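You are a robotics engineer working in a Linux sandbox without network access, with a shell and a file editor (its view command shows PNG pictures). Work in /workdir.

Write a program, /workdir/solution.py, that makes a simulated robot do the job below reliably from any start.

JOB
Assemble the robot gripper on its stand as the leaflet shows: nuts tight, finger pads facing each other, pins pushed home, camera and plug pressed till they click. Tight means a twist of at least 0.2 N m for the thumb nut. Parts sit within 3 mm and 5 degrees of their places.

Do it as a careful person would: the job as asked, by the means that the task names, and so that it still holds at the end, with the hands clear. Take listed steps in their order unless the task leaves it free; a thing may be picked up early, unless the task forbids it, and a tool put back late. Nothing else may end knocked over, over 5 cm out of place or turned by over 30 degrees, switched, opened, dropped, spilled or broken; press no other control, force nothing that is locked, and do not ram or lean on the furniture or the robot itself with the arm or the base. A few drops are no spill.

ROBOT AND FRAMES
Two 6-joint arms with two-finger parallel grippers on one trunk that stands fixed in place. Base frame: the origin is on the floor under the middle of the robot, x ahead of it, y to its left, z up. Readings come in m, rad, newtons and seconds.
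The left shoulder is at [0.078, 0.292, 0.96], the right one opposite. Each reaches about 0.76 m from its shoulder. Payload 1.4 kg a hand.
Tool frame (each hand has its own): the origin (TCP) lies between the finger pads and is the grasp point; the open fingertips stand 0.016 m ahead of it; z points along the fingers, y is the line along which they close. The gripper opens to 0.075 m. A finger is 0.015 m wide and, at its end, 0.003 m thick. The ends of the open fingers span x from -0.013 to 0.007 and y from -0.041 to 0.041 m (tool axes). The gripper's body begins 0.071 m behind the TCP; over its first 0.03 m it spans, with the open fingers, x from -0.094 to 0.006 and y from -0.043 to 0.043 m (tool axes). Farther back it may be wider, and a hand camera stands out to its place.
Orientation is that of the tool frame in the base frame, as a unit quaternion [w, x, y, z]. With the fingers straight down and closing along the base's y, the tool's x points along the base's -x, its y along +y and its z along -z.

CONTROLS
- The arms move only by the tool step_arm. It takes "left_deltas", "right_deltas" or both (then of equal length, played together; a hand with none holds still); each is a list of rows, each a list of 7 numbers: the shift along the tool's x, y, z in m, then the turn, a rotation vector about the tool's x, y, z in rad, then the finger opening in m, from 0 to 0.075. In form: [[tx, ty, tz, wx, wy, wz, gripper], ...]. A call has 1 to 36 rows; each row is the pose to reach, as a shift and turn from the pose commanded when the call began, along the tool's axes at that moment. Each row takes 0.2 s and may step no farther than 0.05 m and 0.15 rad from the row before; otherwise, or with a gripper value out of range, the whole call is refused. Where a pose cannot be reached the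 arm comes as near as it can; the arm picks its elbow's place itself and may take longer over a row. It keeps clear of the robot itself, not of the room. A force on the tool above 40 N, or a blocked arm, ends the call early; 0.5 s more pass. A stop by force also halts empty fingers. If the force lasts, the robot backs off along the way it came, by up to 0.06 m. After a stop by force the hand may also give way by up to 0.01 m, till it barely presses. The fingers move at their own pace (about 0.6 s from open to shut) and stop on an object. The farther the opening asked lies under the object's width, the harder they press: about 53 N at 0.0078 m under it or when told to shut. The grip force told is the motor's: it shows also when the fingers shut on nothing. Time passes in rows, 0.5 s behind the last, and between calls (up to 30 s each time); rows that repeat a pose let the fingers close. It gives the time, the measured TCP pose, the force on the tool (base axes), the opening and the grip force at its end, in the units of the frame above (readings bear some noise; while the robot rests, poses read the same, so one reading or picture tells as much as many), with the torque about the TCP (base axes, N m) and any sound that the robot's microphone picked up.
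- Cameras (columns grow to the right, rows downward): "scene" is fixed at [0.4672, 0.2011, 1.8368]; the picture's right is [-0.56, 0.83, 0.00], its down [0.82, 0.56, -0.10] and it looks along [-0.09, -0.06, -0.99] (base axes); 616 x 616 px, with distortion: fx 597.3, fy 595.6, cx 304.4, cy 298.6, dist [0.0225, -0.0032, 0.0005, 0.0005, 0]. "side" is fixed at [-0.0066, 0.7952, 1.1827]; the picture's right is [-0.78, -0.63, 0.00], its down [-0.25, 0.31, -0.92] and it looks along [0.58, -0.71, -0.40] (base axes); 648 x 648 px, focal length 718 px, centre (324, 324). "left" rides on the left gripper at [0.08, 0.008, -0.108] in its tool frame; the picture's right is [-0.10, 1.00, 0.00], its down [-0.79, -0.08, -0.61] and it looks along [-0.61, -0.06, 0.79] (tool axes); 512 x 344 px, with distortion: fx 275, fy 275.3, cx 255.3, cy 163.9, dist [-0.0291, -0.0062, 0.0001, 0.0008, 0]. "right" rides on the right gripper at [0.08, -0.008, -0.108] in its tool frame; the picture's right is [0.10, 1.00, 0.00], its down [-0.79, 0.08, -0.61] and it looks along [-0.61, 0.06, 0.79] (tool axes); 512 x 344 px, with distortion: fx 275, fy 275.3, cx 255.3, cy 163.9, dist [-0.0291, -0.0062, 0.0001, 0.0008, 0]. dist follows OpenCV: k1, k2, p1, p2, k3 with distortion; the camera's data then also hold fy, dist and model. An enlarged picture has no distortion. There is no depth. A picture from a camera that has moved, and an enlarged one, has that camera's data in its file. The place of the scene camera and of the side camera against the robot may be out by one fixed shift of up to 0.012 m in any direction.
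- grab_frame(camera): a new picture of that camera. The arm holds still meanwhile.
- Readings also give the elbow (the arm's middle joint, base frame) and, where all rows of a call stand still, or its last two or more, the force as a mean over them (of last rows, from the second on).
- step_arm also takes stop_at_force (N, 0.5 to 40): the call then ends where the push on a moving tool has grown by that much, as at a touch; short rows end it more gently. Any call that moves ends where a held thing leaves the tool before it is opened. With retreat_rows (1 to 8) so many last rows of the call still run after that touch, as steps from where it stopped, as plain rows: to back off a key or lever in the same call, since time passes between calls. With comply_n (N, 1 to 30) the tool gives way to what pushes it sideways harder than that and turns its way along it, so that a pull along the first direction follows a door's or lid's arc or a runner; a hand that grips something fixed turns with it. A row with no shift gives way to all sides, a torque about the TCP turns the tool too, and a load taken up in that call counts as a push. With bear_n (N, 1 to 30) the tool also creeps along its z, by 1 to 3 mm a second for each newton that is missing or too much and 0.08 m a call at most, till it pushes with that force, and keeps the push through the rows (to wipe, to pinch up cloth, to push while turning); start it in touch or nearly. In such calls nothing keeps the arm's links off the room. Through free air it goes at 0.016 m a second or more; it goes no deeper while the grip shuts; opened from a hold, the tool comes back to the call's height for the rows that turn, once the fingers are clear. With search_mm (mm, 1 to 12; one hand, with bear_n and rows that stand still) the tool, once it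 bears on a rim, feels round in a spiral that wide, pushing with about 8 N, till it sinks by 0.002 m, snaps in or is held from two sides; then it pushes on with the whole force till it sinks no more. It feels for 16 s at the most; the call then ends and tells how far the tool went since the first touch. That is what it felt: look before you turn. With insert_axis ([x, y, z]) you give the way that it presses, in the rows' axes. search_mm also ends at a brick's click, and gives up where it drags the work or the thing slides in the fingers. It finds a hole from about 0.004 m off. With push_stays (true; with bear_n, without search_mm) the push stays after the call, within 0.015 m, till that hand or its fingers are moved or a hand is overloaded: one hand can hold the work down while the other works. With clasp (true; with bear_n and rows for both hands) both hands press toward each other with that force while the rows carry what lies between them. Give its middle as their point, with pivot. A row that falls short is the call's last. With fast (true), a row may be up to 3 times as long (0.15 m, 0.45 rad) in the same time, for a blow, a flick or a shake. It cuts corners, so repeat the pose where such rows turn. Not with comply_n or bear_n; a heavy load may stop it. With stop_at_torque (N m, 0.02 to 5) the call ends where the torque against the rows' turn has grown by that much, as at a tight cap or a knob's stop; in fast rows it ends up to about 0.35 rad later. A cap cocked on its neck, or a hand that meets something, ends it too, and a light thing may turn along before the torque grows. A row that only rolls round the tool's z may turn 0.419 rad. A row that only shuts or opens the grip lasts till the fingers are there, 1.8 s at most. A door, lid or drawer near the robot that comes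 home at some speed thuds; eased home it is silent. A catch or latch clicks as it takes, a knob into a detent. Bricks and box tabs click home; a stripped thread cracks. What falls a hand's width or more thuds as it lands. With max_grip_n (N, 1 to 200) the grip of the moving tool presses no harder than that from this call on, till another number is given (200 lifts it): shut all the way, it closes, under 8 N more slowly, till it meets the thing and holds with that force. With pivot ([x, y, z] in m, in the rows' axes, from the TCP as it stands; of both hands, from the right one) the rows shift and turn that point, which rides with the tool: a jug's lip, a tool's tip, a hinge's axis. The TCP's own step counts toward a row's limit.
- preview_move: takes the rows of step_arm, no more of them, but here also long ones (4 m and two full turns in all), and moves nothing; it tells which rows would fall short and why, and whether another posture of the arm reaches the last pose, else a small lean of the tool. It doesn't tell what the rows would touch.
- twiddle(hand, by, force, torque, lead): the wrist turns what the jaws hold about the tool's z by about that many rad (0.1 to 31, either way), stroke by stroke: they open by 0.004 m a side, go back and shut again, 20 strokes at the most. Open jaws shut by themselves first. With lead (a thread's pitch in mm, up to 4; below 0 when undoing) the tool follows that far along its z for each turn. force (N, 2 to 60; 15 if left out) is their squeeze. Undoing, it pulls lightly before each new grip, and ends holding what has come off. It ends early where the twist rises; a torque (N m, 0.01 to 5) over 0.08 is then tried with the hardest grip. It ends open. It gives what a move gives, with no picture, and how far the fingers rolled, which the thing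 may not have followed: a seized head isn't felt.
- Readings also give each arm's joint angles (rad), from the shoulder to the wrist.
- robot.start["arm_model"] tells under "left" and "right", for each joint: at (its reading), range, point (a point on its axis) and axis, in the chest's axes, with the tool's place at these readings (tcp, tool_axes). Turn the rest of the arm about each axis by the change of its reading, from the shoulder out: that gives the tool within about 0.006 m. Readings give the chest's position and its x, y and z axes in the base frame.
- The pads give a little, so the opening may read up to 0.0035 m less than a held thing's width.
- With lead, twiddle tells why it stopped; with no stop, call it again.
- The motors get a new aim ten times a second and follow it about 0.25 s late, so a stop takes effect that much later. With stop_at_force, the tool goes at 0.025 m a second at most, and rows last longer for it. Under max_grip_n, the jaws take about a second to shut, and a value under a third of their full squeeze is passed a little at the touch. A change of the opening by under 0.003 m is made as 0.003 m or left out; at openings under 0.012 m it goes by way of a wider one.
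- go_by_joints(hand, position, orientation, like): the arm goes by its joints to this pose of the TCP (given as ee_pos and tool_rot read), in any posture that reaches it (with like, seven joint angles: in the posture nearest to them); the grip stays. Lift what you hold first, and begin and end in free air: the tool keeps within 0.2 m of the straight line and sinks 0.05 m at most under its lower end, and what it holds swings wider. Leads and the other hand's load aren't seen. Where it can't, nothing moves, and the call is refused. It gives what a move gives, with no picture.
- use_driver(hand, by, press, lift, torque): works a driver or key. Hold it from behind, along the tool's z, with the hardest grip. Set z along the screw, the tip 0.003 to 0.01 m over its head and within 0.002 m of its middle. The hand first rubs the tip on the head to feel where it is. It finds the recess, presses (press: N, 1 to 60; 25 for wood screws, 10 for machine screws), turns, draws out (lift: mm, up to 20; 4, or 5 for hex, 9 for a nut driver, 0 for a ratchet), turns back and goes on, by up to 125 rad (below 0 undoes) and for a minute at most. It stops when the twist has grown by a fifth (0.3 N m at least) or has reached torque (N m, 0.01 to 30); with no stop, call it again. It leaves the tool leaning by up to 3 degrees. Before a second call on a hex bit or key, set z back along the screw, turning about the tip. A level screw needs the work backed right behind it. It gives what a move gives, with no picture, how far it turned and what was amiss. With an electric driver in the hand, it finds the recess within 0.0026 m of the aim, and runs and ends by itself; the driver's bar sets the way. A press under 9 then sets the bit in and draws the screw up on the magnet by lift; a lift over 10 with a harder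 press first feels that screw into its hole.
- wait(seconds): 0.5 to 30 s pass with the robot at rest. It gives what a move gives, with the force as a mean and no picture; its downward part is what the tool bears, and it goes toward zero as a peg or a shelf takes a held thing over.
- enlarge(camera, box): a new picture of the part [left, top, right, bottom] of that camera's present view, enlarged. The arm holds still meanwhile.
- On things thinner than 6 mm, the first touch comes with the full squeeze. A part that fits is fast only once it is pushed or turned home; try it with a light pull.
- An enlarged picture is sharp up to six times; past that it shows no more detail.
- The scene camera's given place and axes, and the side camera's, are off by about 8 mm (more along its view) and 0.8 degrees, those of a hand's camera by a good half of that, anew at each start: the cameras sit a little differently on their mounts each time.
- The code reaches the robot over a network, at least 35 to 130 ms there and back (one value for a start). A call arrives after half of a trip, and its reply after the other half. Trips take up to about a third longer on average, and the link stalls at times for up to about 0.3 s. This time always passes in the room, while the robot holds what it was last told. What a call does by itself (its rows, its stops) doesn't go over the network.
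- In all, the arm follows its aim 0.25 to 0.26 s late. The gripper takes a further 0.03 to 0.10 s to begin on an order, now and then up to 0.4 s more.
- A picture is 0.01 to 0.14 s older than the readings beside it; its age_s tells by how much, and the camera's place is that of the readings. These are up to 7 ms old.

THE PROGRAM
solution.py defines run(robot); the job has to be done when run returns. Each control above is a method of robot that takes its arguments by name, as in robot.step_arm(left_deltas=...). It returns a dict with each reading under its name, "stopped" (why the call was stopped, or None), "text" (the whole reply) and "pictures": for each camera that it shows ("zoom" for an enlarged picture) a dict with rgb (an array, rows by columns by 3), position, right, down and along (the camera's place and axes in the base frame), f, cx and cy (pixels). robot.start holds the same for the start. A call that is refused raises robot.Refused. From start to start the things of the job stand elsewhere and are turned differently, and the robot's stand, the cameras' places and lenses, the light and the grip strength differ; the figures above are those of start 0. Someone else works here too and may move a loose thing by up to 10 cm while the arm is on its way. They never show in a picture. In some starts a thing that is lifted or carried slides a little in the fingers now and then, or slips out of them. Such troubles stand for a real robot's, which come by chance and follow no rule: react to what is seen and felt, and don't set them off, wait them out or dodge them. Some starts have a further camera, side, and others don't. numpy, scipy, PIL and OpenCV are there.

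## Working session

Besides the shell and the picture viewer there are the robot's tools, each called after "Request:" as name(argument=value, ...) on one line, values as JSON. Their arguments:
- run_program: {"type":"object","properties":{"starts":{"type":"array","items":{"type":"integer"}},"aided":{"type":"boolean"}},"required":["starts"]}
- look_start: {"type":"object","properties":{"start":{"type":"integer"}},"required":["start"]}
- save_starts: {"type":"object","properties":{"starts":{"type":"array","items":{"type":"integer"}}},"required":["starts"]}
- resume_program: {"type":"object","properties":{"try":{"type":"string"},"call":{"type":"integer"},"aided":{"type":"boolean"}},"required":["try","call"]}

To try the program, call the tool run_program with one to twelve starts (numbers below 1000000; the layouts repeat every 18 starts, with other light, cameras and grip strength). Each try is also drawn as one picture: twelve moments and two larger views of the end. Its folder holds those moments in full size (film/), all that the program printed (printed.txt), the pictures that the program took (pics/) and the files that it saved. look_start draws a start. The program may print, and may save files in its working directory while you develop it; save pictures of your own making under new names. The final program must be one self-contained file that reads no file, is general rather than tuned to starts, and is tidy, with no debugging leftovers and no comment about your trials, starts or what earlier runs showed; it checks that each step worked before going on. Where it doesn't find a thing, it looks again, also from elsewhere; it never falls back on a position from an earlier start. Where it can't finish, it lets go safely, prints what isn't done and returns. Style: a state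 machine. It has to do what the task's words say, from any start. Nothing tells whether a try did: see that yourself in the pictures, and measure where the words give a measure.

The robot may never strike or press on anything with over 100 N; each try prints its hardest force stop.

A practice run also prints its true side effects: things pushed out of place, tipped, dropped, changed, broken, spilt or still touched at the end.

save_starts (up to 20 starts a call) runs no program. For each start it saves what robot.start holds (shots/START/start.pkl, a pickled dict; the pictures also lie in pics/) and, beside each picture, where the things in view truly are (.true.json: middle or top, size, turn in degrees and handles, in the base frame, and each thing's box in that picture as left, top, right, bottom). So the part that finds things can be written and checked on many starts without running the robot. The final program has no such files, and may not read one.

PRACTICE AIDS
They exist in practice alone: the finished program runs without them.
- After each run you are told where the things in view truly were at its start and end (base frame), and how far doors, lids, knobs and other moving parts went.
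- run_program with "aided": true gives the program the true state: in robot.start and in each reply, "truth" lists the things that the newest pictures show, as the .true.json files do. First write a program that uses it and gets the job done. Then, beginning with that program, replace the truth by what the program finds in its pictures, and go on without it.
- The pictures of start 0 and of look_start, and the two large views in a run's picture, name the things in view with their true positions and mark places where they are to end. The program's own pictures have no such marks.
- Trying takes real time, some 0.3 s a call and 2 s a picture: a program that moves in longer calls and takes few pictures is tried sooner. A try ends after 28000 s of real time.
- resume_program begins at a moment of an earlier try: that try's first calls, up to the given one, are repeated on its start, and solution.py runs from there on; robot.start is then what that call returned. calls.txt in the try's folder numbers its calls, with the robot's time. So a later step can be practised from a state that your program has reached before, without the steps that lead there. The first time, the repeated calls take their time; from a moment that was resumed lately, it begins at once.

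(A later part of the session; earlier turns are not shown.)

```bash
cd /workdir; grep -v "fit#" runs/048_start170/log.txt | grep -v "  mv " | tail -130 | cut -c1-220
```

```text
[208|372] STATE recover
[210|375] STATE choose
[221|386] STATE find
[229|415] cand scene camera 0.70 [0.435 0.409]
[230|418] route 2 0.2
[234|423] examine wrist camera 0.54 sur 2 0.55 [ 0.2  0.2  0.3 -0.1 -0.3  0.2]
[234|423] STATE choose
[246|444] PLAN spacer plate left 1.5 True take [ 0.005  0.009 -1.   ] leave [ 0. -0. -1.] [0.484 0.122 0.762]
[246|444] STATE take
[246|444] route 2 0.7
[252|455] examine spacer plate 0.90 sur 5 0.96 [ 0.5 -0.   0.5  0.2  0.3 -0. ]
[254|458] servo [ 0.8 -1.3  0.4  0.1 -0.3 -0. ]
[256|460] servo [-0.2  0.2  3.   0.1 -0.   0. ]
[258|462] servo [ 1.1 -0.1 -0.4 -0.2  0.3 -0.2]
[260|464] servo [-0.   0.5  0.2  0.1  0.2 -0. ]
[262|471] STATE carry
[263|472] examine spacer plate 0.72 sur 0 0.72 [-0.  0.  0.  0. -0. -0.]
[263|473] STATE bring
[263|473] route 4 0.4
[265|479] examine spacer plate 0.57 sur 1 0.57 [-0.   0.   0.1  0.1  0.1 -0. ]
[265|479] STATE enter
[267|482] examine spacer plate 0.56 sur 0 0.56 [-0.   0.   0.1  0.1  0.  -0. ]
[267|482] servo [-0.4  1.2  1.4 -0.5 -0.2 -0.2]
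[270|486] servo [-0.   0.4 -0.2 -0.3  0.1 -0.1]
[273|489] at peck [0. 0.] [ 0.404 -0.012] [ 0.3 -1.2 32.4 -0.5 -0.  -0.1]
[274|491] at ease [ 0.2 -1.  30.6 -0.2 -0.1 -0. ]
[274|491] STATE press
[275|493] at [ 0.3 -0.6  1.  -0.3  0.   0. ]
[276|495] at 4 [-0.7 -0.9 -0.5 -0.2  0.2  0.1]
[277|499] at 8 [-0.6 -0.6 -1.7 -0.2  0.2  0.1]
[278|503] at ease [-0.7 -0.2  1.5  0.   0.2 -0.1]
[278|503] STATE release
[280|507] STATE check
[281|508] seat [-0.2 -0.2  1.8 -0.1  0.8 -0.1] 0.4557096247702018
[281|508] STATE choose
[291|532] PLAN camera bracket left 1.9 True take [ 0.172 -0.014 -0.985] leave [ 0.174 -0.002 -0.985] [0.484 0.122 0.774]
[291|532] STATE take
[291|533] route 4 0.6
[297|548] examine camera bracket 0.73 sur 2 0.74 [ 0.  -0.1  0.1 -0.1 -0.1 -0. ]
[299|551] servo [ 1.9 -0.9  0.3  0.2  0.1 -0.1]
[301|555] servo [-0.9 -1.3  2.5  0.5 -0.1 -0.1]
[304|559] servo [ 0.8  0.2  0.   0.1 -0.1  0.3]
[306|568] STATE carry
[307|569] examine camera bracket 0.68 sur 0 0.68 [-0. -0.  0.  0.  0.  0.]
[307|569] STATE bring
[307|570] route 4 0.5
[309|580] examine camera bracket 0.57 sur 0 0.57 [-0.  0. -0.  0.  0.  0.]
[309|580] STATE enter
[311|584] examine camera bracket 0.55 sur 0 0.55 [ 0. -0.  0. -0. -0. -0.]
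[311|584] servo [-1.1 -0.5  0.5  0.3 -0.3 -0.1]
[315|594] at peck [0. 0.] [ 0.435 -0.248] [-0.2 -1.  22.2 -0.3  0.1 -0.1]
[316|596] at ease [-0.5 -0.2 18.8 -0.3  0.2  0.2]
[316|596] STATE press
[317|600] at [ 0.1 -1.   0.1 -0.3 -0.  -0.1]
[318|604] at 4 [-0.6 -0.4 -0.4 -0.1  0.1  0.1]
[319|609] at 8 [ 0.2 -1.6 -1.8 -0.5 -0.1 -0. ]
[320|613] at ease [-0.4  0.2  1.7  0.2  0.1 -0. ]
[320|613] STATE release
[322|617] STATE check
[325|625] seat [ 0.1 -0.5  0.3 -0.3  0.  -0.1] 0.33651750984255924
[325|625] STATE choose
[334|646] PLAN gripper body left 0.2 True take [ 0.485  0.122 -0.866] leave [-0.003 -0.5   -0.866] [0.483 0.122 0.784]
[334|646] STATE take
[334|646] route 3 0.5
[338|656] examine gripper body 0.68 sur 6 0.70 [-1.1  0.   0.7 -0.1  0.1 -0.2]
[340|661] STATE back_off
[342|665] examine gripper body 0.08 sur 1 0.37 [  1.8  30.5  -0.8  -1.5  -0.2 179.3]
[343|668] STATE choose
[348|682] cand scene 
[357|704] PLAN gripper body left 33.7 True take [ 0.749  0.191 -0.634] leave [-0.005 -0.766 -0.642] [0.483 0.122 0.784]
[357|704] STATE take
[357|704] route 3 0.2
[361|714] examine gripper body 0.42 sur 4 0.68 [-15.8   0.5  -0.1  -0.4  -0.6 179.4]
[362|716] STATE choose
[372|741] route 2 0.2
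[375|750] examine gripper body 0.62 sur 1 0.63 [   0.2    0.1    0.2   -0.1    0.1 -180. ]
[375|750] STATE choose
[384|773] route 2 0.0
[388|781] examine gripper body 0.65 sur 0 0.65 [   0.     0.1    0.1   -0.1    0.1 -180. ]
[388|781] STATE choose
[397|801] route 2 0.0
[401|809] examine gripper body 0.63 sur 0 0.63 [  0.1   0.1   0.1   0.1  -0.  180. ]
[401|809] STATE choose
[410|835] route 2 0.0
[413|843] examine gripper body 0.61 sur 0 0.61 [  0.1   0.1   0.1   0.   -0.  180. ]
[413|843] STATE choose
[422|866] route 2 0.0
[425|873] examine gripper body 0.61 sur 3 0.62 [  0.   -0.   -0.1   0.1   0.  180. ]
[425|873] STATE choose
[434|894] route 2 0.0
[437|903] examine gripper body 0.63 sur 1 0.63 [ -0.    0.1   0.1   0.1  -0.1 180. ]
[437|903] STATE choose
[446|927] route 2 0.0
[449|934] examine gripper body 0.63 sur 0 0.64 [  0.1   0.1   0.2   0.1  -0.  180. ]
[449|934] STATE choose
[458|954] route 2 0.0
[462|961] examine gripper body 0.63 sur 1 0.63 [ -0.1   0.   -0.1   0.1  -0.  180. ]
[462|961] STATE choose
[471|980] route 2 0.0
[474|986] examine gripper body 0.65 sur 1 0.64 [   0.1    0.1    0.1   -0.1   -0.  -180. ]
[474|986] STATE choose
[483|1008] route 2 0.0
[486|1014] examine gripper body 0.61 sur 1 0.62 [  -0.1   -0.     0.    -0.1    0.1 -180. ]
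[486|1014] STATE choose
[495|1036] route 2 0.0
[499|1044] examine gripper body 0.64 sur 1 0.63 [ -0.    0.1   0.1   0.2  -0.  180. ]
[499|1045] STATE choose
[508|1065] route 2 0.0
[512|1073] examine gripper body 0.63 sur 0 0.64 [ -0.1  -0.   -0.    0.1  -0.1 180. ]
[512|1073] STATE choose
[521|1094] route 2 0.0
[524|1101] examine gripper body 0.63 sur 0 0.63 [   0.1    0.     0.1   -0.1    0.  -180. ]
[524|1101] STATE choose
[533|1123] route 2 0.0
[537|1132] examine gripper body 0.56 sur 8 0.63 [ -0.4   0.1   0.4   0.2  -0.1 180. ]
[538|1134] STATE choose
[547|1156] route 2 0.0
[550|1163] examine gripper body 0.62 sur 0 0.62 [ 0.3  0.  -0.2 -0.  -0.1 -0. ]
[550|1163] STATE choose
[559|1184] route 2 0.0
[562|1190] examine gripper body 0.64 sur 0 0.64 [ 0.2  0.  -0.1 -0.  -0.1 -0. ]
[562|1190] STATE choose
[571|1208] route 2 0.0
[574|1214] examine gripper body 0.63 sur 1 0.63 [ 0.2  0.1 -0.1 -0.  -0.1 -0. ]
[574|1214] STATE choose
[583|1234] route 2 0.0
[586|1240] examine gripper body 0.62 sur 0 0.62 [ 0.3  0.1 -0.3 -0.  -0.1 -0.1]
[586|1240] STATE choose
[595|1256] STATE finish
[595|1256] route 2 0.4
```

```bash
cd /workdir; cat src/m_job.py
```

```text
# ---------------------------------------------------------------- moving and looking

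class Worker:
    """The robot's skills."""

    def __init__(self, robot):
        self.robot, self.world, self.hand = robot, World(robot), None

    def park(self, hand):
        """Fold an arm away to its own side."""
        corners = route(self.world, hand, folded(hand.q[0])) if self.world.room else [hand.q, folded(hand.q[0])]
        hand.follow(hand.spaced(corners + [folded(-1.05)]))
        self.hand = None

    def travel(self, hand, q, opening=None):
        """Go to some joint readings by a clear way. Only one hand is over the bench at a time."""
        if self.hand is not hand:
            if self.hand:
                self.park(self.hand)
            self.hand = hand
            hand.follow(hand.spaced([hand.q, folded(q[0])]))
        hand.follow(hand.spaced(route(self.world, hand, q, opening or 0)), opening)

    def settle(self, hand, goal, near, slack=2.5 * MM):
        """Move on till the readings tell that the tool is at a pose; the joints' friction makes it fall short."""
        sag, misses = hand.sag, []
        while len(misses) < 4 and apart(hand.tool.T, goal) > near:
            hand.go(goal)
            misses.append(goal[:3, 3] - hand.tool.T[:3, 3])
            stuck = len(misses) == 4 and np.linalg.norm(np.mean(misses[2:], 0)) > near + slack
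            if stuck or np.linalg.norm(hand.force) > 15 and -unit(misses[-1]) @ hand.force > 8:
                hand.sag = sag
                hand.grip(hand.asked, push=0)
                raise HeldBack("something holds the hand back")

    def look(self, hand, *things):
        """Look at some things with a hand's camera; returns how well each showed."""
        return [self.world.watch(self.world.eyes[hand], thing) for thing in things]

    def servo(self, hand, goal, things, near, slack=2.5 * MM, least=0.0):
        """Look and move in turns till the tool is at goal(), which follows what is learnt.

        Tells whether the first of the things kept showing at least so well.
        """
        for _ in range(3):
            if self.look(hand, *things)[0] < least:
                return False
            log('servo', off(hand.tool.T, goal()))
            if apart(hand.tool.T, goal()) < near:
                break
            self.settle(hand, goal(), near, slack)
        return True

    def view(self, target, distance, azimuth=None, hand=None):
        """Bring the camera of the handier hand to where it has a point in view, and return that hand."""
        options = [(*view_posture(self.world, other, target, distance, azimuth), other)
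                   for other in ([hand] if hand else self.world.hands)]
        q, cost, hand = min(options, key=lambda option: option[1] + (option[2] is not self.hand))
        if cost > 20:
            return None
        self.travel(hand, q, OPEN)
        self.world.take_bearings(self.world.eyes[hand])
        return hand

    def look_round(self, hand):
        """Learn all that a hand's camera shows from where it is."""
        world, eye = self.world, self.world.eyes[hand]
        self.look(hand, *world.things)
        world.room.see(world.picture(eye), eye.frame.T)
        world.things = [thing for thing in world.things if thing.trust > -0.25 or thing.fitted]

    def search(self, eye, groups, **how):
        """Look for the things that are still missing, and keep a spare guess of each kind."""
        world = self.world
        for kinds in groups:
            missing = {kind: kind.count - sum(thing.kind is kind and thing.trust > -0.05 for thing in world.things)
                       for kind in kinds}
            if max(missing.values()) > 0:
                for merit, kind, T in world.candidates(eye, kinds, 4 + 3 * sum(map(abs, missing.values())), **how):
                    if missing[kind] > 0 or missing[kind] == 0 and kind.count > 1 and merit > 0.38:
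                        missing[kind] -= 1
                        world.add(eye, kind, T)

    def neighbours(self, thing, count=2):
        """Well-known things next to one; seeing them too tells more exactly where a camera is."""
        others = [other for other in self.world.things if other is not thing and (other.trust > SURE or other.fitted)]
        return sorted(others, key=lambda other: np.linalg.norm(other.middle - thing.middle) - other.kind.radius)[:count]

    def widest(self, thing, width, T, back, spare=(5, 7, 11, 16, 22, 30, 40)):
        """The opening that keeps the jaws clearest of a part and of all else as they go in or out at a pose."""
        openings, costs = np.minimum(width + np.array(spare) * MM, OPEN), []
        for opening in openings:
            X = np.vstack([apply(T @ pose(-EZ * s * back), GRIPPER.jaws(opening)) for s in (0, 0.3, 0.6)])
            hard, piles, top = self.world.clearance(X, 0.0, thing)
            own = thing.shape.distance(apply(inv(thing.T), X)).min()
            gaps = np.array([hard, piles + 5 * MM, 2 * top + 4 * MM, own, (opening - width) / 2])
            costs.append(np.exp(-gaps / (3 * MM)).sum())
        return openings[np.argmin(costs)]

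    def farthest(self, hand, T, back, more, opening):
        """How far the empty hand can be drawn back from a pose: by `back`, and by up to `more` where there is room."""
        backs = back + np.linspace(0, more, 5)
        poses = np.array([T @ pose(-EZ * s) for s in backs])
        q, room = hand.reach(poses)
        clear = np.min(self.world.clearance(*hand.balls(q, opening, at=poses)), 0)
        fine = (room > np.clip(room[0] - 0.005, 0.05, 0.12)) & (clear > min(0.01, clear[0] - MM))
        return backs[max(np.cumprod(fine).sum() - 1, 0)]

    def grasp(self, hand, thing, grasp, width, skew=pose()):
        """From just behind a part: go in, shut the jaws, and tell whether they hold it as they should."""
        def goal(back=0.0):
            return thing.T @ skew @ grasp @ pose(-EZ * back)

        opening = hand.asked
        hand.go(goal(3 * MM), step=0.008)
        with contextlib.suppress(HeldBack):
            self.servo(hand, goal, [thing], 1.2 * MM, 4.5 * MM)
        hand.grip(0, push=0)
        if not -3.5 * MM < hand.opening - width < 2.5 * MM:
            hand.grip(opening, push=0)
            return False
        local = inv(nudge(grasp, -difference(inv(thing.T @ skew) @ hand.tool.T, grasp) * [1, 0, 1, 0, 1, 0]))
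        thing.reset(hand.tool, local, in_jaws(local, 1.2))
        hand.held = thing
        return True

    def recheck(self, hand):
        """Look at the held part, which should sit in the jaws as believed. Returns how well it showed."""
        before = hand.held.local
        merit = self.world.examine(self.world.eyes[hand], hand.held)
        if apart(before, hand.held.local) > 4 * MM:
            raise Mishap(f"the {hand.held.kind.name} has shifted in the jaws")
        return merit

    def let_go(self, hand, back):
        """Open the jaws and draw them back."""
        thing, hand.held = hand.held, None
        hand.grip(self.widest(thing, hand.opening + MM, hand.tool.T, back, (5, 7, 11, 16, 22)), push=0)
        thing.attach(None)
        hand.go(hand.tool.T @ pose(-EZ * back), step=0.008)


# ---------------------------------------------------------------- the job

TRIES = 20


class Job(Worker):
    """The state machine. Each state is a method that does one thing, checks it and returns the next state."""

    def __init__(self, robot):
        super().__init__(robot)
        self.steps, self.step, self.plan = leaflet(), None, None
        self.banned, self.sought, self.scouted, self.lost_at, self.taken_from = [], set(), [], None, None
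        self.engaged, self.pushed, self.mishaps = False, 0, 0

    def loose(self, kind):
        """The parts of a kind that still have to be fitted, the surest first."""
        things = [thing for thing in self.world.things if thing.kind is kind and not thing.fitted]
        return sorted(things, key=lambda thing: -thing.trust)[:sum(s.kind is kind and not s.done for s in self.steps)]

    def lacking(self, kind):
        """Whether fewer parts of a kind are known for sure than are still needed."""
        sure = [thing for thing in self.loose(kind) if thing.trust > SURE]
        return len(sure) < sum(step.kind is kind and not step.done for step in self.steps)

    def fitted(self):
        return [step.thing for step in self.steps[::-1] if step.done]

    def lose(self, thing):
        """Forget a part that is not where it was believed to be, so that it is searched for."""
        self.lost_at = thing.middle * [1, 1, 0] + EZ * BENCH
        self.world.things.remove(thing)
        self.sought.discard(thing.kind)
        return self.choose

    # ---- finding the parts

    def find_stand(self):
        """Find the stand from above, or else with a hand's camera; the room is mapped round it."""
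        world = self.world
        for hand in world.hands:
            self.park(hand)
        for eye in (world.scene, *world.eyes.values()):
            if eye.hand:
                eye.hand.follow(eye.hand.spaced([eye.hand.q, folded(0.5)]))
            found = world.candidates(eye, [STAND], 9)
            if eye.hand:
                self.park(eye.hand)
            if found:
                T = found[0][2]
                T = STAND.resting(EZ, heading(T[:3, 0]) + math.pi * (T[0, 1] < 0), apply(T, STAND.middle))
                world.stand = self.steps[0].thing = Thing(world.belief, STAND, T)
                world.stand.fitted = True
                world.things.append(world.stand)
                world.watch(world.scene, world.stand)
                world.room = Room(T, world.picture(world.scene), world.scene.frame.T)
                return self.survey
        return self.finish

    def survey(self):
        """See the bench from above and from three sides with each hand; this also tells how the arms err."""
        world, T = self.world, self.world.stand.T
        self.search(world.scene, LOOKALIKES)
        for hand in world.hands:
            for along, back, turn in ((0.05, -0.06, -5), (-0.05, -0.04, -65), (0.22, -0.06, 45)):
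                target = apply(T, [-hand.side * along, back, 0.02])
                if self.view(target, 0.38, heading(T[:3, 1]) + hand.side * turn * DEG, hand):
                    world.watch_jaws(hand)
                    self.look_round(hand)
                    self.search(world.eyes[hand], LOOKALIKES)
        return self.choose

    def viewpoints(self):
        """Take up one view after another of where a part may be; yields the eye and how to search with it."""
        world, room, near = self.world, self.world.room, self.lost_at
        if near is not None:
            yield world.scene, dict(near=near)
            for azimuth in (None, 0.8, -0.8):
                if hand := self.view(near, 0.3, azimuth):
                    yield world.eyes[hand], dict(near=near)
        spots = [apply(room.T, [u, -0.03, 0]) for u in np.arange(room.low[0] + 0.1, room.high[0], 0.2)]
        spots.sort(key=lambda spot: np.linalg.norm(spot - (world.stand.middle if near is None else near)))
        for turn in (0, 0.9, -0.9):
            if self.hand:
                self.park(self.hand)
            yield world.scene, {}
            for spot in spots:
                if hand := self.view(spot, 0.3, heading(room.T[:3, 1]) + turn):
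                    yield world.eyes[hand], {}

    def find(self):
        """Search for the first kind of part that is lacking, and take a close look at each doubtful find."""
        world = self.world
        kind = next(step.kind for step in self.steps if self.lacking(step.kind) and step.kind not in self.sought)
        group = [kinds for kinds in LOOKALIKES if kind in kinds]
        views, inspected = self.viewpoints(), []
        while self.lacking(kind):
            doubtful = [thing for thing in self.loose(kind) if inspected.count(thing) < 2 and -0.12 < thing.trust <= SURE]
            if doubtful:
                thing = doubtful[0]
                azimuth = 0.6 - 1.2 * inspected.count(thing)
                inspected.append(thing)
                if hand := self.view(thing.middle, 0.16 + thing.kind.radius, azimuth):
                    self.look(hand, *self.neighbours(thing))
                    world.examine(world.eyes[hand], thing)
            elif (view := next(views, None)) is not None:
                eye, how = view
                if eye.hand:
                    self.look_round(eye.hand)
                stack = next((step for step in self.steps[:4] if not step.done), self.steps[4]).seat[2, 3]
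                for rise in (0, 0.011, stack) if eye.hand else (0,):
                    self.search(eye, group, thorough=True, rise=rise, **how)
            else:
                self.sought.add(kind)
                break
        self.lost_at = None
        return self.choose

    def look_in_seat(self):
        """A part that is missing may have slipped into its seat."""
        todo = [step for step in self.steps if not step.done]
        thing = Thing(self.world.belief, todo[0].kind, todo[0].goal())
        self.world.things.append(thing)
        for step in [step for step in todo if step.kind is thing.kind]:
            for step.out in (0.0, step.depth / 2):
                if self.gauge(step, thing) is not None and (plan := Plan(self.world, thing, step)).total < np.inf:
                    self.plan = plan
                    return self.check
            step.out = step.depth
        self.world.things.remove(thing)
        return self.choose

    def check_fingers(self):
        """Till they are pinned the fingers stand loose in their seats, so look again at one that has not shown lately."""
        for step in self.steps:
            if step.done and step.kind is FINGER and step.thing.trust < 0:
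                if self.gauge(step, step.thing) is None:
                    step.thing.fitted, step.out = False, step.depth
                    return self.lose(step.thing)
                step.thing.trust = FITTED
        return self.choose

    def check_bench(self):
        """Follow the parts that have been moved, as far as the scene camera shows them."""
        world = self.world
        for thing in [thing for thing in world.things if not thing.fitted and thing.trust > SURE]:
            trust, merit = thing.trust, world.watch(world.scene, thing)
            thing.trust = trust
            if merit < 0.25:
                found = world.candidates(world.scene, [thing.kind], 4, thing.middle, but=thing)
                if found and found[0][0] > 0.45:
                    world.lay(thing, found[0][2])
                    world.watch(world.scene, thing)
        for thing in world.things:
            if thing.trust > SURE and np.linalg.norm(thing.middle - thing.explained) > 0.005:
                thing.explained = thing.middle
                world.room.explain(thing.shape, thing.T)

    # ---- deciding

    def move_aside(self):
        """A plan to move a part that the growing assembly would hit or shut in, if there is one."""
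< truncated lines 306-474 >
...an.hand, self.plan.thing
        twin = thing.align(thing.T @ inv(plan.end) @ step.goal())
        plan.grasp, plan.end, self.taken_from = inv(twin) @ plan.grasp, step.goal(), self.taken_from @ twin
        self.travel(hand, hand.readings_for(self.tool_for(step.depth + 0.015)))
        merit = self.recheck(hand)
        if merit < 0.25:
            return self.put_back
        self.look(hand, *self.fitted())
        return self.enter

    def peck(self, spot):
        """Try the part on its seat, so far off the middle, and harder if it may be going in. Returns where it touched."""
        step, hand = self.plan.step, self.plan.hand
        aside, clear = pose([*spot, 0]), step.depth + 3 * MM
        hand.go(self.tool_for(clear, pose(self.offset()[:3] * [1, 1, 0])), self.tool_for(clear, aside), step=0.004)
        if np.linalg.norm(self.offset()[:2] - spot) > 0.8 * MM:
            hand.go(self.tool_for(clear, aside))
        hand.go(self.tool_for(step.depth - 2 * MM, aside), step=0.002, push=0)
        touch, self.pushed = self.offset()[:2], 3
        hand.go(self.tool_for(step.depth - 2 * MM, aside), push=self.push(self.pushed))
        log('at peck', spot / MM, touch / MM, off(step.goal(), self.plan.thing.T))
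        sunk = step.depth - self.offset()[2]
        if (step.clicks or sunk > 2.2 * MM) and sunk < 6 * MM and np.linalg.norm(self.offset()[:2] - spot) < 5 * MM:
            self.bear(step.depth - 6 * MM, max(4, 0.4 * step.push), pose([*touch, 0]))
            log('at more', off(step.goal(), self.plan.thing.T))
        return touch

    def enter(self):
        """Start the part into its seat by pecks; each miss tells where the seat is not."""
        step, hand, thing = self.plan.step, self.plan.hand, self.plan.thing
        spots = np.moveaxis(np.mgrid[-24:25, -24:25], 0, -1) * 0.25 * MM
        for doubt in (1.3 * MM, 1.8 * MM, 2.5 * MM):
            hand.go(self.tool_for(step.depth + 4 * MM), step=0.008)
            self.recheck(hand)
            self.look(hand, *self.fitted())
            self.servo(hand, lambda: self.tool_for(step.depth + 3 * MM), [thing, step.host.thing], 1.5 * MM)
            chance = (1 + (spots ** 2).sum(-1) / (2 * doubt) ** 2) ** -3
            for _ in range(int(6 * doubt / MM)):
                spot = spots.reshape(-1, 2)[ndimage.gaussian_filter(chance, 4, mode="constant").argmax()]
                touch = self.peck(spot)
                if np.linalg.norm(self.offset()[:2] - spot) > (4 + 0.4 * self.pushed) * MM:
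                    return self.withdraw
                if (self.pushed > 3 or self.offset()[2] <= step.depth - step.lead) and self.ease():
                    return self.screw if step.kind is NUT else self.press
                chance *= 1 - 0.85 * np.exp(-(((spots - touch) ** 2).sum(-1) / (1.3 * MM) ** 2) ** 2)
            hand.go(self.tool_for(step.depth + 4 * MM, pose([*touch, 0])), step=0.004)
        return self.withdraw

    def withdraw(self):
        """Give up on this hold of the part; once it lies on the bench again it can be measured anew."""
        step, hand = self.plan.step, self.plan.hand
        hand.go(self.tool_for(step.depth + 0.015, pose(self.offset()[:3] * [1, 1, 0])), step=0.005)
        return self.put_back

    def bear(self, out, force, aside=pose()):
        """Change the push on the part, in rows too short to pass for a blocked arm, and no more than the wrist bears."""
        hand, begin = self.plan.hand, self.pushed
        force = min(force, WRIST / hand.lever(hand.q, self.plan.step.goal()))
        forces = np.linspace(begin, force, int(abs(force - begin) / (1.2 if force > begin else 4)) + 3)[1:]
        postures = np.array([hand.readings_for(self.tool_for(out, aside))] * len(forces))
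        self.pushed = 0 if hand.follow(postures, push=[self.push(each) for each in forces])["stopped"] else force

    def ease(self):
        """Take the push off again and tell whether the part is in its seat. If so, it shows where the seat is."""
        step, thing = self.plan.step, self.plan.thing
        self.bear(float(np.clip(self.offset()[2], 0, step.depth - step.lead - MM)), 0.7)
        log('at ease', off(step.goal(), thing.T))
        self.engaged = self.offset()[2] <= step.depth - step.lead
        if self.engaged:
            M = pose(self.offset()[:3] * [-1, -1, 0] @ step.seat[:3, :3].T) @ thing.seen_from(step.host.thing)[0]
            self.world.belief.learn(thing, step.host.thing, M, np.diag([1, 1, 0, 0, 0, 0]) / MM ** 2, np.zeros(6))
        return self.engaged

    def press(self):
        """Push the part home, harder and with a little rocking if it sticks."""
        step, hand = self.plan.step, self.plan.hand
        self.pushed = 1
        hand.go(self.tool_for(0), step=0.004, push=self.push(self.pushed))
        log('at', off(step.goal(), self.plan.thing.T))
        for share in (1, 1.15, 1.3):
            if share > 1:
                rocking = [turned(rot(EZ * k * math.pi / 3) @ EX * 1.5 * DEG, EZ * step.depth / 2) for k in range(12)]
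                self.bear(0, 5)
                hand.go(*[self.tool_for(0, aside) for aside in rocking], push=self.push(self.pushed))
            for force in np.linspace(self.pushed, share * step.push, 2 + step.push // 6)[1:]:
                self.bear(0, force)
                log('at', round(self.pushed), off(step.goal(), self.plan.thing.T))
                weak = self.pushed < force
                if weak or self.clicked() or np.linalg.norm(hand.force) > 32:
                    break
            if not self.ease():
                return self.withdraw
            if self.clicked() or (weak if step.clicks else self.offset()[2] < 2 * MM):
                break
        return self.release

    def stroke_end(self, way, opening):
        """How far the open jaws can turn round the nut in one direction, and stay clear of the body."""
        hand, turns = self.plan.hand, way * np.linspace(0, 0.85, 18)
        poses = np.array([self.tool_for(0, turned(EZ * turn)) for turn in turns])
        q, room = hand.reach(poses)
        clear = self.world.clearance(*hand.balls(q, opening, at=poses), self.plan.thing)[0]
        return turns[max(np.cumprod((room > min(0.2, room[0] - 0.03)) & (clear > min(4 * MM, clear[0] - MM))).sum() - 1, 5)]

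    def arc(self, end):
        """Postures that take the hand round the nut's axis to an angle."""
        step, begin = self.plan.step, self.offset()[5]
        turns = np.linspace(begin, end, int(abs(end - begin) / 0.135) + 2)[1:]
        return np.array([self.plan.hand.readings_for(self.tool_for(step.out, turned(EZ * turn))) for turn in turns])

    def twist(self):
        """Twist the nut on a little at a time, and tell whether it stands up to well over the torque asked for."""
        hand, begin = self.plan.hand, self.offset()[5]
        for turn in np.arange(1, 6) * 3 * DEG:
            reply = hand.follow(self.arc(begin - turn)[[-1, -1]], push=0)
            log('at twist', reply[hand.name + "_wrist_torque"], round((begin - self.offset()[5]) / DEG, 1))
            if reply[hand.name + "_wrist_torque"][2] > 1.3 * TIGHT:
                return True
        return False

    def stroke(self, end):
        """Shut the jaws on the nut and turn it to an angle. Tells whether it came tight on the way."""
        hand = self.plan.hand
        for limit in np.array([1, 1.5, 2]) * TIGHT:
            if self.offset()[5] < end + 5 * DEG:
                break
            if not hand.follow(np.vstack([[hand.q] * 2, self.arc(end)]), 0, push=0, stop_at_torque=limit)["stopped"]:
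                break
            if self.twist():
                return True
        return False

    def screw(self):
        """Turn the nut down stroke by stroke till it is tight."""
        step, hand, opening = self.plan.step, self.plan.hand, self.plan.width + 9 * MM
        low, high = self.stroke_end(-1, opening), self.stroke_end(1, opening)
        log('at range', round(low / DEG), round(high / DEG))
        step.out = float(np.clip(step.out, 0, THREAD))
        hand.follow(self.arc(low), push=self.push(2))
        for _ in range(int((step.out / PITCH + 2.5) * 2 * math.pi / (high - low))):
            back = self.arc(high)
            hand.follow(np.vstack([[hand.q] * 2, back, back[[-1, -1]]]), opening)
            with contextlib.suppress(HeldBack):
                self.settle(hand, self.tool_for(step.out, turned(EZ * high)), 5 * MM)
            log('at back', off(step.goal(step.out), self.plan.thing.T))
            begin = self.offset()[5]
            step.tight = self.stroke(low)
            step.out = max(step.out - PITCH * (begin - self.offset()[5]) / (2 * math.pi), 0)
            log('at stroke', round((begin - self.offset()[5]) / DEG), step.tight, off(step.goal(step.out), self.plan.thing.T))
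            if step.tight:
                break
        hand.follow(np.array([hand.q] * 2), opening, push=0)
        hand.follow(self.arc(0))
        return self.release

    def release(self):
        """Let go of the part in its seat."""
        step, hand = self.plan.step, self.plan.hand
        step.out = float(np.clip(self.offset()[2], 0, step.depth)) if step.kind is not NUT else step.out
        self.let_go(hand, self.plan.back)
        self.engaged = False
        return self.check

    def gauge(self, step, thing):
        """How far a part stands out of its seat, seen from here or from elsewhere; None if it doesn't show there."""
        thing.reset(step.host.thing, step.seat @ pose(EZ * step.out), spread([0.35, 0.35, 2.5], 0.6))
        hand, shows = self.hand, False
        for turn in (None, -0.6, 0.6):
            if turn is not None:
                hand = self.view(thing.middle, 0.17 + thing.kind.radius, heading(self.world.stand.T[:3, 1]) + turn)
            if hand:
                self.look(hand, *[other for other in self.fitted() if other is not thing])
                shows |= self.look(hand, thing)[0] > 0.35
                log('seat', off(step.goal(), thing.T), np.sqrt(thing.doubt(step.host.thing)[2, 2]) / MM)
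                if shows and thing.doubt(step.host.thing)[2, 2] < (0.7 * MM) ** 2:
                    break
        out = difference(step.goal(), thing.T)[2]
        return out if shows and out > -3 * MM else None

    def check(self):
        """A step is done once the part is seen home in its seat, and has clicked or come tight where it should."""
        step, thing = self.plan.step, self.plan.thing
        out = self.gauge(step, thing)
        if out is None:
            return self.lose(thing)
        step.home = out < step.slack and (self.clicked() if step.clicks else step.tight or not step.turns)
        step.out, step.tries = out, step.tries + (3 if out > step.slack else 4)
        if not step.home and step.tries < TRIES:
            return self.regrip
        step.thing, thing.fitted, thing.trust, self.banned = thing, True, FITTED, []
        self.world.hands[0].clicks, self.world.hands[1].clicks = step.clicks, 0
        print(f"The {step.kind.name} is in its seat.")
        return self.choose

    def regrip(self):
        """Take hold again of a part that is not quite home, in the way that suits its seat best."""
        step, thing = self.plan.step, self.plan.thing
        if (plan := Plan(self.world, thing, step, self.banned)).total < np.inf:
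            plan.grasp, plan.end, self.plan = inv(step.goal()) @ plan.end @ plan.grasp, step.goal(), plan
        plan, hand, tool = self.plan, self.plan.hand, thing.T @ self.plan.grasp
        log('PLAN regrip', hand.name, f'{plan.total:.1f}', tool[:3, 2])
        self.travel(hand, hand.readings_for(tool @ pose(-EZ * plan.back)), self.widest(thing, plan.width, tool, plan.back))
        self.world.take_bearings(self.world.eyes[hand])
        self.look(hand, *self.fitted())
        self.servo(hand, lambda: thing.T @ plan.grasp @ pose(-EZ * plan.back), [thing], 2.5 * MM)
        if not self.grasp(hand, thing, plan.grasp, plan.width):
            self.banned.append((hand, tool))
            hand.go(tool @ pose(-EZ * plan.back), step=0.008)
            return self.check
        self.engaged = True
        return self.screw if thing.kind is NUT else self.press

    # ---- mishaps and the end

    def recover(self):
        """After a mishap: carry on with a part that is still in hand, unless it won't lift; else look for it again."""
        hand = self.hand
        if hand is None:
            return self.choose if self.world.room else self.find_stand
        if hand.held and self.engaged:
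            return self.release
        thing, hand.held = hand.held, None
        if thing:
            hand.grip(0, push=0)
        if thing and hand.opening > 3 * MM:
            hand.held = thing
            if np.linalg.norm(thing.middle - apply(self.taken_from, thing.kind.middle)) < 0.012:
                self.plan.step.tries += 4
                self.let_go(hand, 0.0)
                return self.back_off
            thing.loosen(in_jaws(thing.local, 2))
            hand.go(shifted(EZ * 0.015, hand.tool.T), step=0.008)
            return self.carry
        back = self.farthest(hand, hand.tool.T, 0.0, 0.05, hand.opening)
        at_seat = thing and np.linalg.norm(self.offset()[:3]) < self.plan.step.depth + 0.02
        if thing:
            thing.attach(None)
            self.lose(thing)
        elif self.plan:
            self.banned.append((hand, self.plan.thing.T @ self.plan.skew @ self.plan.grasp))
        self.engaged = False
        hand.go(hand.tool.T @ pose(-EZ * back), step=0.01)
        return self.look_in_seat if at_seat else self.choose

    def finish(self):
        """Let go safely of whatever is still held, and get the hand clear."""
        hand = self.hand
        if hand and hand.held and self.mishaps < 35:
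            return self.release if self.engaged else self.put_back
        if hand and hand.held:
            height = apply(hand.held.T, hand.held.shape.cloud)[:, 2].min() - BENCH
            hand.go(shifted(-EZ * height, hand.tool.T), step=0.005, push=0, stop_at_force=8)
            self.let_go(hand, 0.04)
        if hand:
            self.park(hand)
        return None

    def work(self, state):
        """Go from state to state till the job is done or given up."""
        while state and self.mishaps < 40:
            try:
                state = STATE(self, state)
            except Exception as mishap:
                log('MISHAP', mishap, '' if isinstance(mishap, (Mishap, self.robot.Refused)) else traceback.format_exc())
                print(f"Mishap in {state.__name__}: {mishap}")
                self.mishaps += 1
                state = self.recover if self.mishaps < 30 else self.finish
        for step in self.steps[1:]:
            if not step.done or not step.home:
                how = "in its seat, but not surely home" if step.done else "not fitted"
                print(f"Not done: the {step.kind.name} is {how}.")
```

```bash
cd /workdir; sed -n 300,480p src/m_job.py
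```

```text
                world.room.explain(thing.shape, thing.T)

    # ---- deciding

    def move_aside(self):
        """A plan to move a part that the growing assembly would hit or shut in, if there is one."""
        todo = [step for step in self.steps if not step.done]
        for k, step in enumerate(todo[1:], 1):
            ghosts = [Ghost(before.kind, before.goal()) for before in todo[:k]]
            for thing in self.loose(step.kind):
                X = apply(thing.T, thing.shape.cloud)
                gap = min(ghost.shape.distance(apply(inv(ghost.T), X)).min() for ghost in ghosts)
                if gap < 0.08 and thing.trust > SURE and np.linalg.norm(thing.middle - thing.settled) > 0.01:
                    later = Plan(self.world, thing, step, (), ghosts).total if gap > 0.01 else np.inf
                    if later > 8 and (plan := Plan(self.world, thing, step, self.banned, ghosts, True)).total < later - 1:
                        return plan
                    thing.settled = thing.middle
        return None

    def make_way(self, things):
        """A plan to move a part that lies next to one of those that can't be taken, if there is one."""
        plans = [Plan(self.world, other, step, self.banned, aside=True) for step in self.steps if not step.done
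                 for other in self.loose(step.kind) if other.trust > SURE and other not in things
                 and min(np.linalg.norm(other.middle - thing.middle) for thing in things) < 0.07 + other.kind.radius]
        return min((plan for plan in plans if plan.total < np.inf), key=lambda plan: plan.total, default=None)

    def choose(self):
        """Decide on the next part to move, and how."""
        todo = [step for step in self.steps if not step.done]
        if not todo:
            return self.finish
        if todo[0].kind in (FINGER, PIN) and any(thing.kind is FINGER and thing.trust < 0 for thing in self.fitted()):
            return self.check_fingers
        self.check_bench()
        if any(self.lacking(step.kind) and step.kind not in self.sought for step in todo):
            return self.find
        things = [thing for thing in self.loose(todo[0].kind) if thing.trust > 0]
        todo[0].tries += 1
        if todo[0].tries > TRIES:
            return self.finish
        if not things:
            todo[0].tries += 5
            self.sought.discard(todo[0].kind)
            return self.look_in_seat
        self.plan = min((Plan(self.world, thing, step, self.banned) for thing in things
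                         for step in todo if step.kind is thing.kind), key=lambda plan: plan.total)
        if self.plan.total == np.inf:
            self.plan = self.make_way(things)
        elif self.plan.final:
            self.plan = self.move_aside() or self.plan
        if self.plan is None:
            if hand := self.view(things[0].middle, 0.25, todo[0].tries % 3 - 1.0):
                self.look_round(hand)
                self.world.examine(self.world.eyes[hand], things[0])
            return self.choose
        log('PLAN', self.plan.thing.kind.name, self.plan.hand.name, f'{self.plan.total:.1f}', self.plan.final, 'take', (self.plan.thing.T @ self.plan.skew @ self.plan.grasp)[:3, 2], 'leave', (self.plan.end @ self.plan.grasp)[:3, 2], self.plan.end[:3, 3])
        return self.scout if self.near_unknown(self.plan) else self.take

    def near_unknown(self, plan):
        """Whether the hand would take a part close to a pile that has not been seen from all sides yet."""
        hand, thing = plan.hand, plan.thing
        poses = np.array([thing.T @ plan.skew @ plan.grasp @ pose(-EZ * back) for back in (0, plan.back)])
        piles = self.world.clearance(*hand.balls(hand.reach(poses)[0], plan.width + 2 * GAP, at=poses), thing)[1]
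        return piles.min() < 4 * MM and all(np.linalg.norm(spot - thing.middle) > 0.05 for spot in self.scouted)

    def scout(self):
        """Look at the surroundings of a part from three sides, to learn what really stands there."""
        spot = self.plan.thing.middle
        self.scouted.append(spot)
        for turn in (0, -1.2, 1.2):
            if hand := self.view(spot + EZ * 0.06, 0.33, heading(self.world.room.T[:3, 1]) + turn):
                self.look_round(hand)
        return self.choose

    # ---- handling a part

    def take(self):
        """Go to the part, make sure that it still lies as planned, grip it and lift it."""
        world, plan, hand, thing = self.world, self.plan, self.plan.hand, self.plan.thing
        eye, expected = world.eyes[hand], thing.T

        def behind(back):
            return thing.T @ plan.skew @ plan.grasp @ pose(-EZ * back)

        opening = self.widest(thing, plan.width, behind(0), plan.back)
        self.travel(hand, hand.readings_for(behind(self.farthest(hand, behind(0), plan.back, 0.05, opening))), opening)
        world.take_bearings(eye)
        world.watch_jaws(hand)
        self.look(hand, *self.neighbours(thing))
        merit = world.examine(eye, thing)
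        if merit < SEEN:
            return self.lose(thing)
        thing.align(expected)
        if apart(expected, thing.T) > 7 * MM:
            return self.choose
        hand.go(behind(plan.back - 5 * MM))
        if not self.servo(hand, lambda: behind(plan.back - 5 * MM), [thing], 2.5 * MM, least=0.2):
            return self.back_off
        self.taken_from = thing.T @ plan.skew
        if not self.grasp(hand, thing, plan.grasp, plan.width, plan.skew):
            return self.back_off
        out = plan.places[0].out
        hand.go(shifted(out * [1, 1, 0.11], hand.tool.T), shifted(out, hand.tool.T), step=0.008)
        return self.carry

    def back_off(self):
        """Leave a part alone that could not be gripped, and avoid that grasp from now on."""
        plan, hand, thing = self.plan, self.plan.hand, self.plan.thing
        self.banned.append((hand, thing.T @ plan.skew @ plan.grasp))
        back = self.farthest(hand, hand.tool.T, 0.02, 0.05, hand.asked)
        hand.go(hand.tool.T @ pose(-EZ * back), step=0.01)
        thing.loosen(at_rest(thing.kind, thing.T, 2, 3))
        merit = self.world.examine(self.world.eyes[hand], thing)
        return self.lose(thing) if merit < SEEN else self.choose

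    def carry(self):
        """See how the part sits in the jaws, and plan anew if that is not as planned."""
        plan, hand, thing = self.plan, self.plan.hand, self.plan.thing
        self.world.examine(self.world.eyes[hand], thing)
        if apart(inv(thing.local), plan.grasp) > 5 * MM:
            plan = Plan(self.world, thing, plan.step, self.banned, plan.ghosts, plan.aside)
            if plan.total == np.inf:
                return self.put_back
            self.plan = plan
        return self.bring if plan.final else self.set_down

    def put_back(self):
        """Set the part down on a free place, or else where it was taken, and avoid this grasp from now on."""
        plan = self.plan
        self.banned.append((plan.hand, self.taken_from @ plan.grasp))
        self.plan = Plan(self.world, plan.thing, plan.step, self.banned, aside=True)
        if self.plan.total == np.inf:
            self.plan, plan.end = plan, self.taken_from
        return self.set_down

    def set_down(self):
        """Set the part down on the bench, and see how it has come to rest."""
        plan, hand, thing = self.plan, self.plan.hand, self.plan.thing

        def over(height):
            return shifted(EZ * height, plan.end) @ inv(thing.local)

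        self.travel(hand, hand.readings_for(over(0.03)))
        self.recheck(hand)
        self.look(hand, *self.neighbours(thing))
        with contextlib.suppress(HeldBack):
            self.servo(hand, lambda: over(4 * MM), [thing], 1.5 * MM, 0.02)
            hand.go(over(0), step=0.002, push=hand.pushing(-2 * EZ, thing.middle))
        log('down', off(plan.end, thing.T))
        T = shifted((thing.middle - apply(plan.end, thing.kind.middle)) * [1, 1, 0], plan.end)
        self.let_go(hand, plan.back)
        self.world.lay(thing, T)
        merit = self.world.examine(self.world.eyes[hand], thing)
        return self.lose(thing) if merit < SEEN else self.choose

    # ---- fitting a part

    def tool_for(self, out, aside=pose()):
        """The tool's pose that holds the part so far out of its seat."""
        return self.plan.step.goal(out) @ aside @ inv(self.plan.thing.local)

    def push(self, force):
        """The wrench that pushes the part into its seat with a force."""
        return self.plan.hand.pushing(-force * self.plan.step.goal()[:3, 2], self.plan.thing.T[:3, 3])

    def offset(self):
        """Where the part is in the frame of its seat."""
        return difference(self.plan.step.goal(), self.plan.thing.T)

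    def clicked(self):
        return 0 < self.plan.step.clicks <= sum(hand.clicks for hand in self.world.hands)

    def bring(self):
        """Bring the part over its seat."""
        plan, step, hand, thing = self.plan, self.plan.step, self.plan.hand, self.plan.thing
        twin = thing.align(thing.T @ inv(plan.end) @ step.goal())
        plan.grasp, plan.end, self.taken_from = inv(twin) @ plan.grasp, step.goal(), self.taken_from @ twin
        self.travel(hand, hand.readings_for(self.tool_for(step.depth + 0.015)))
        merit = self.recheck(hand)
        if merit < 0.25:
            return self.put_back
```

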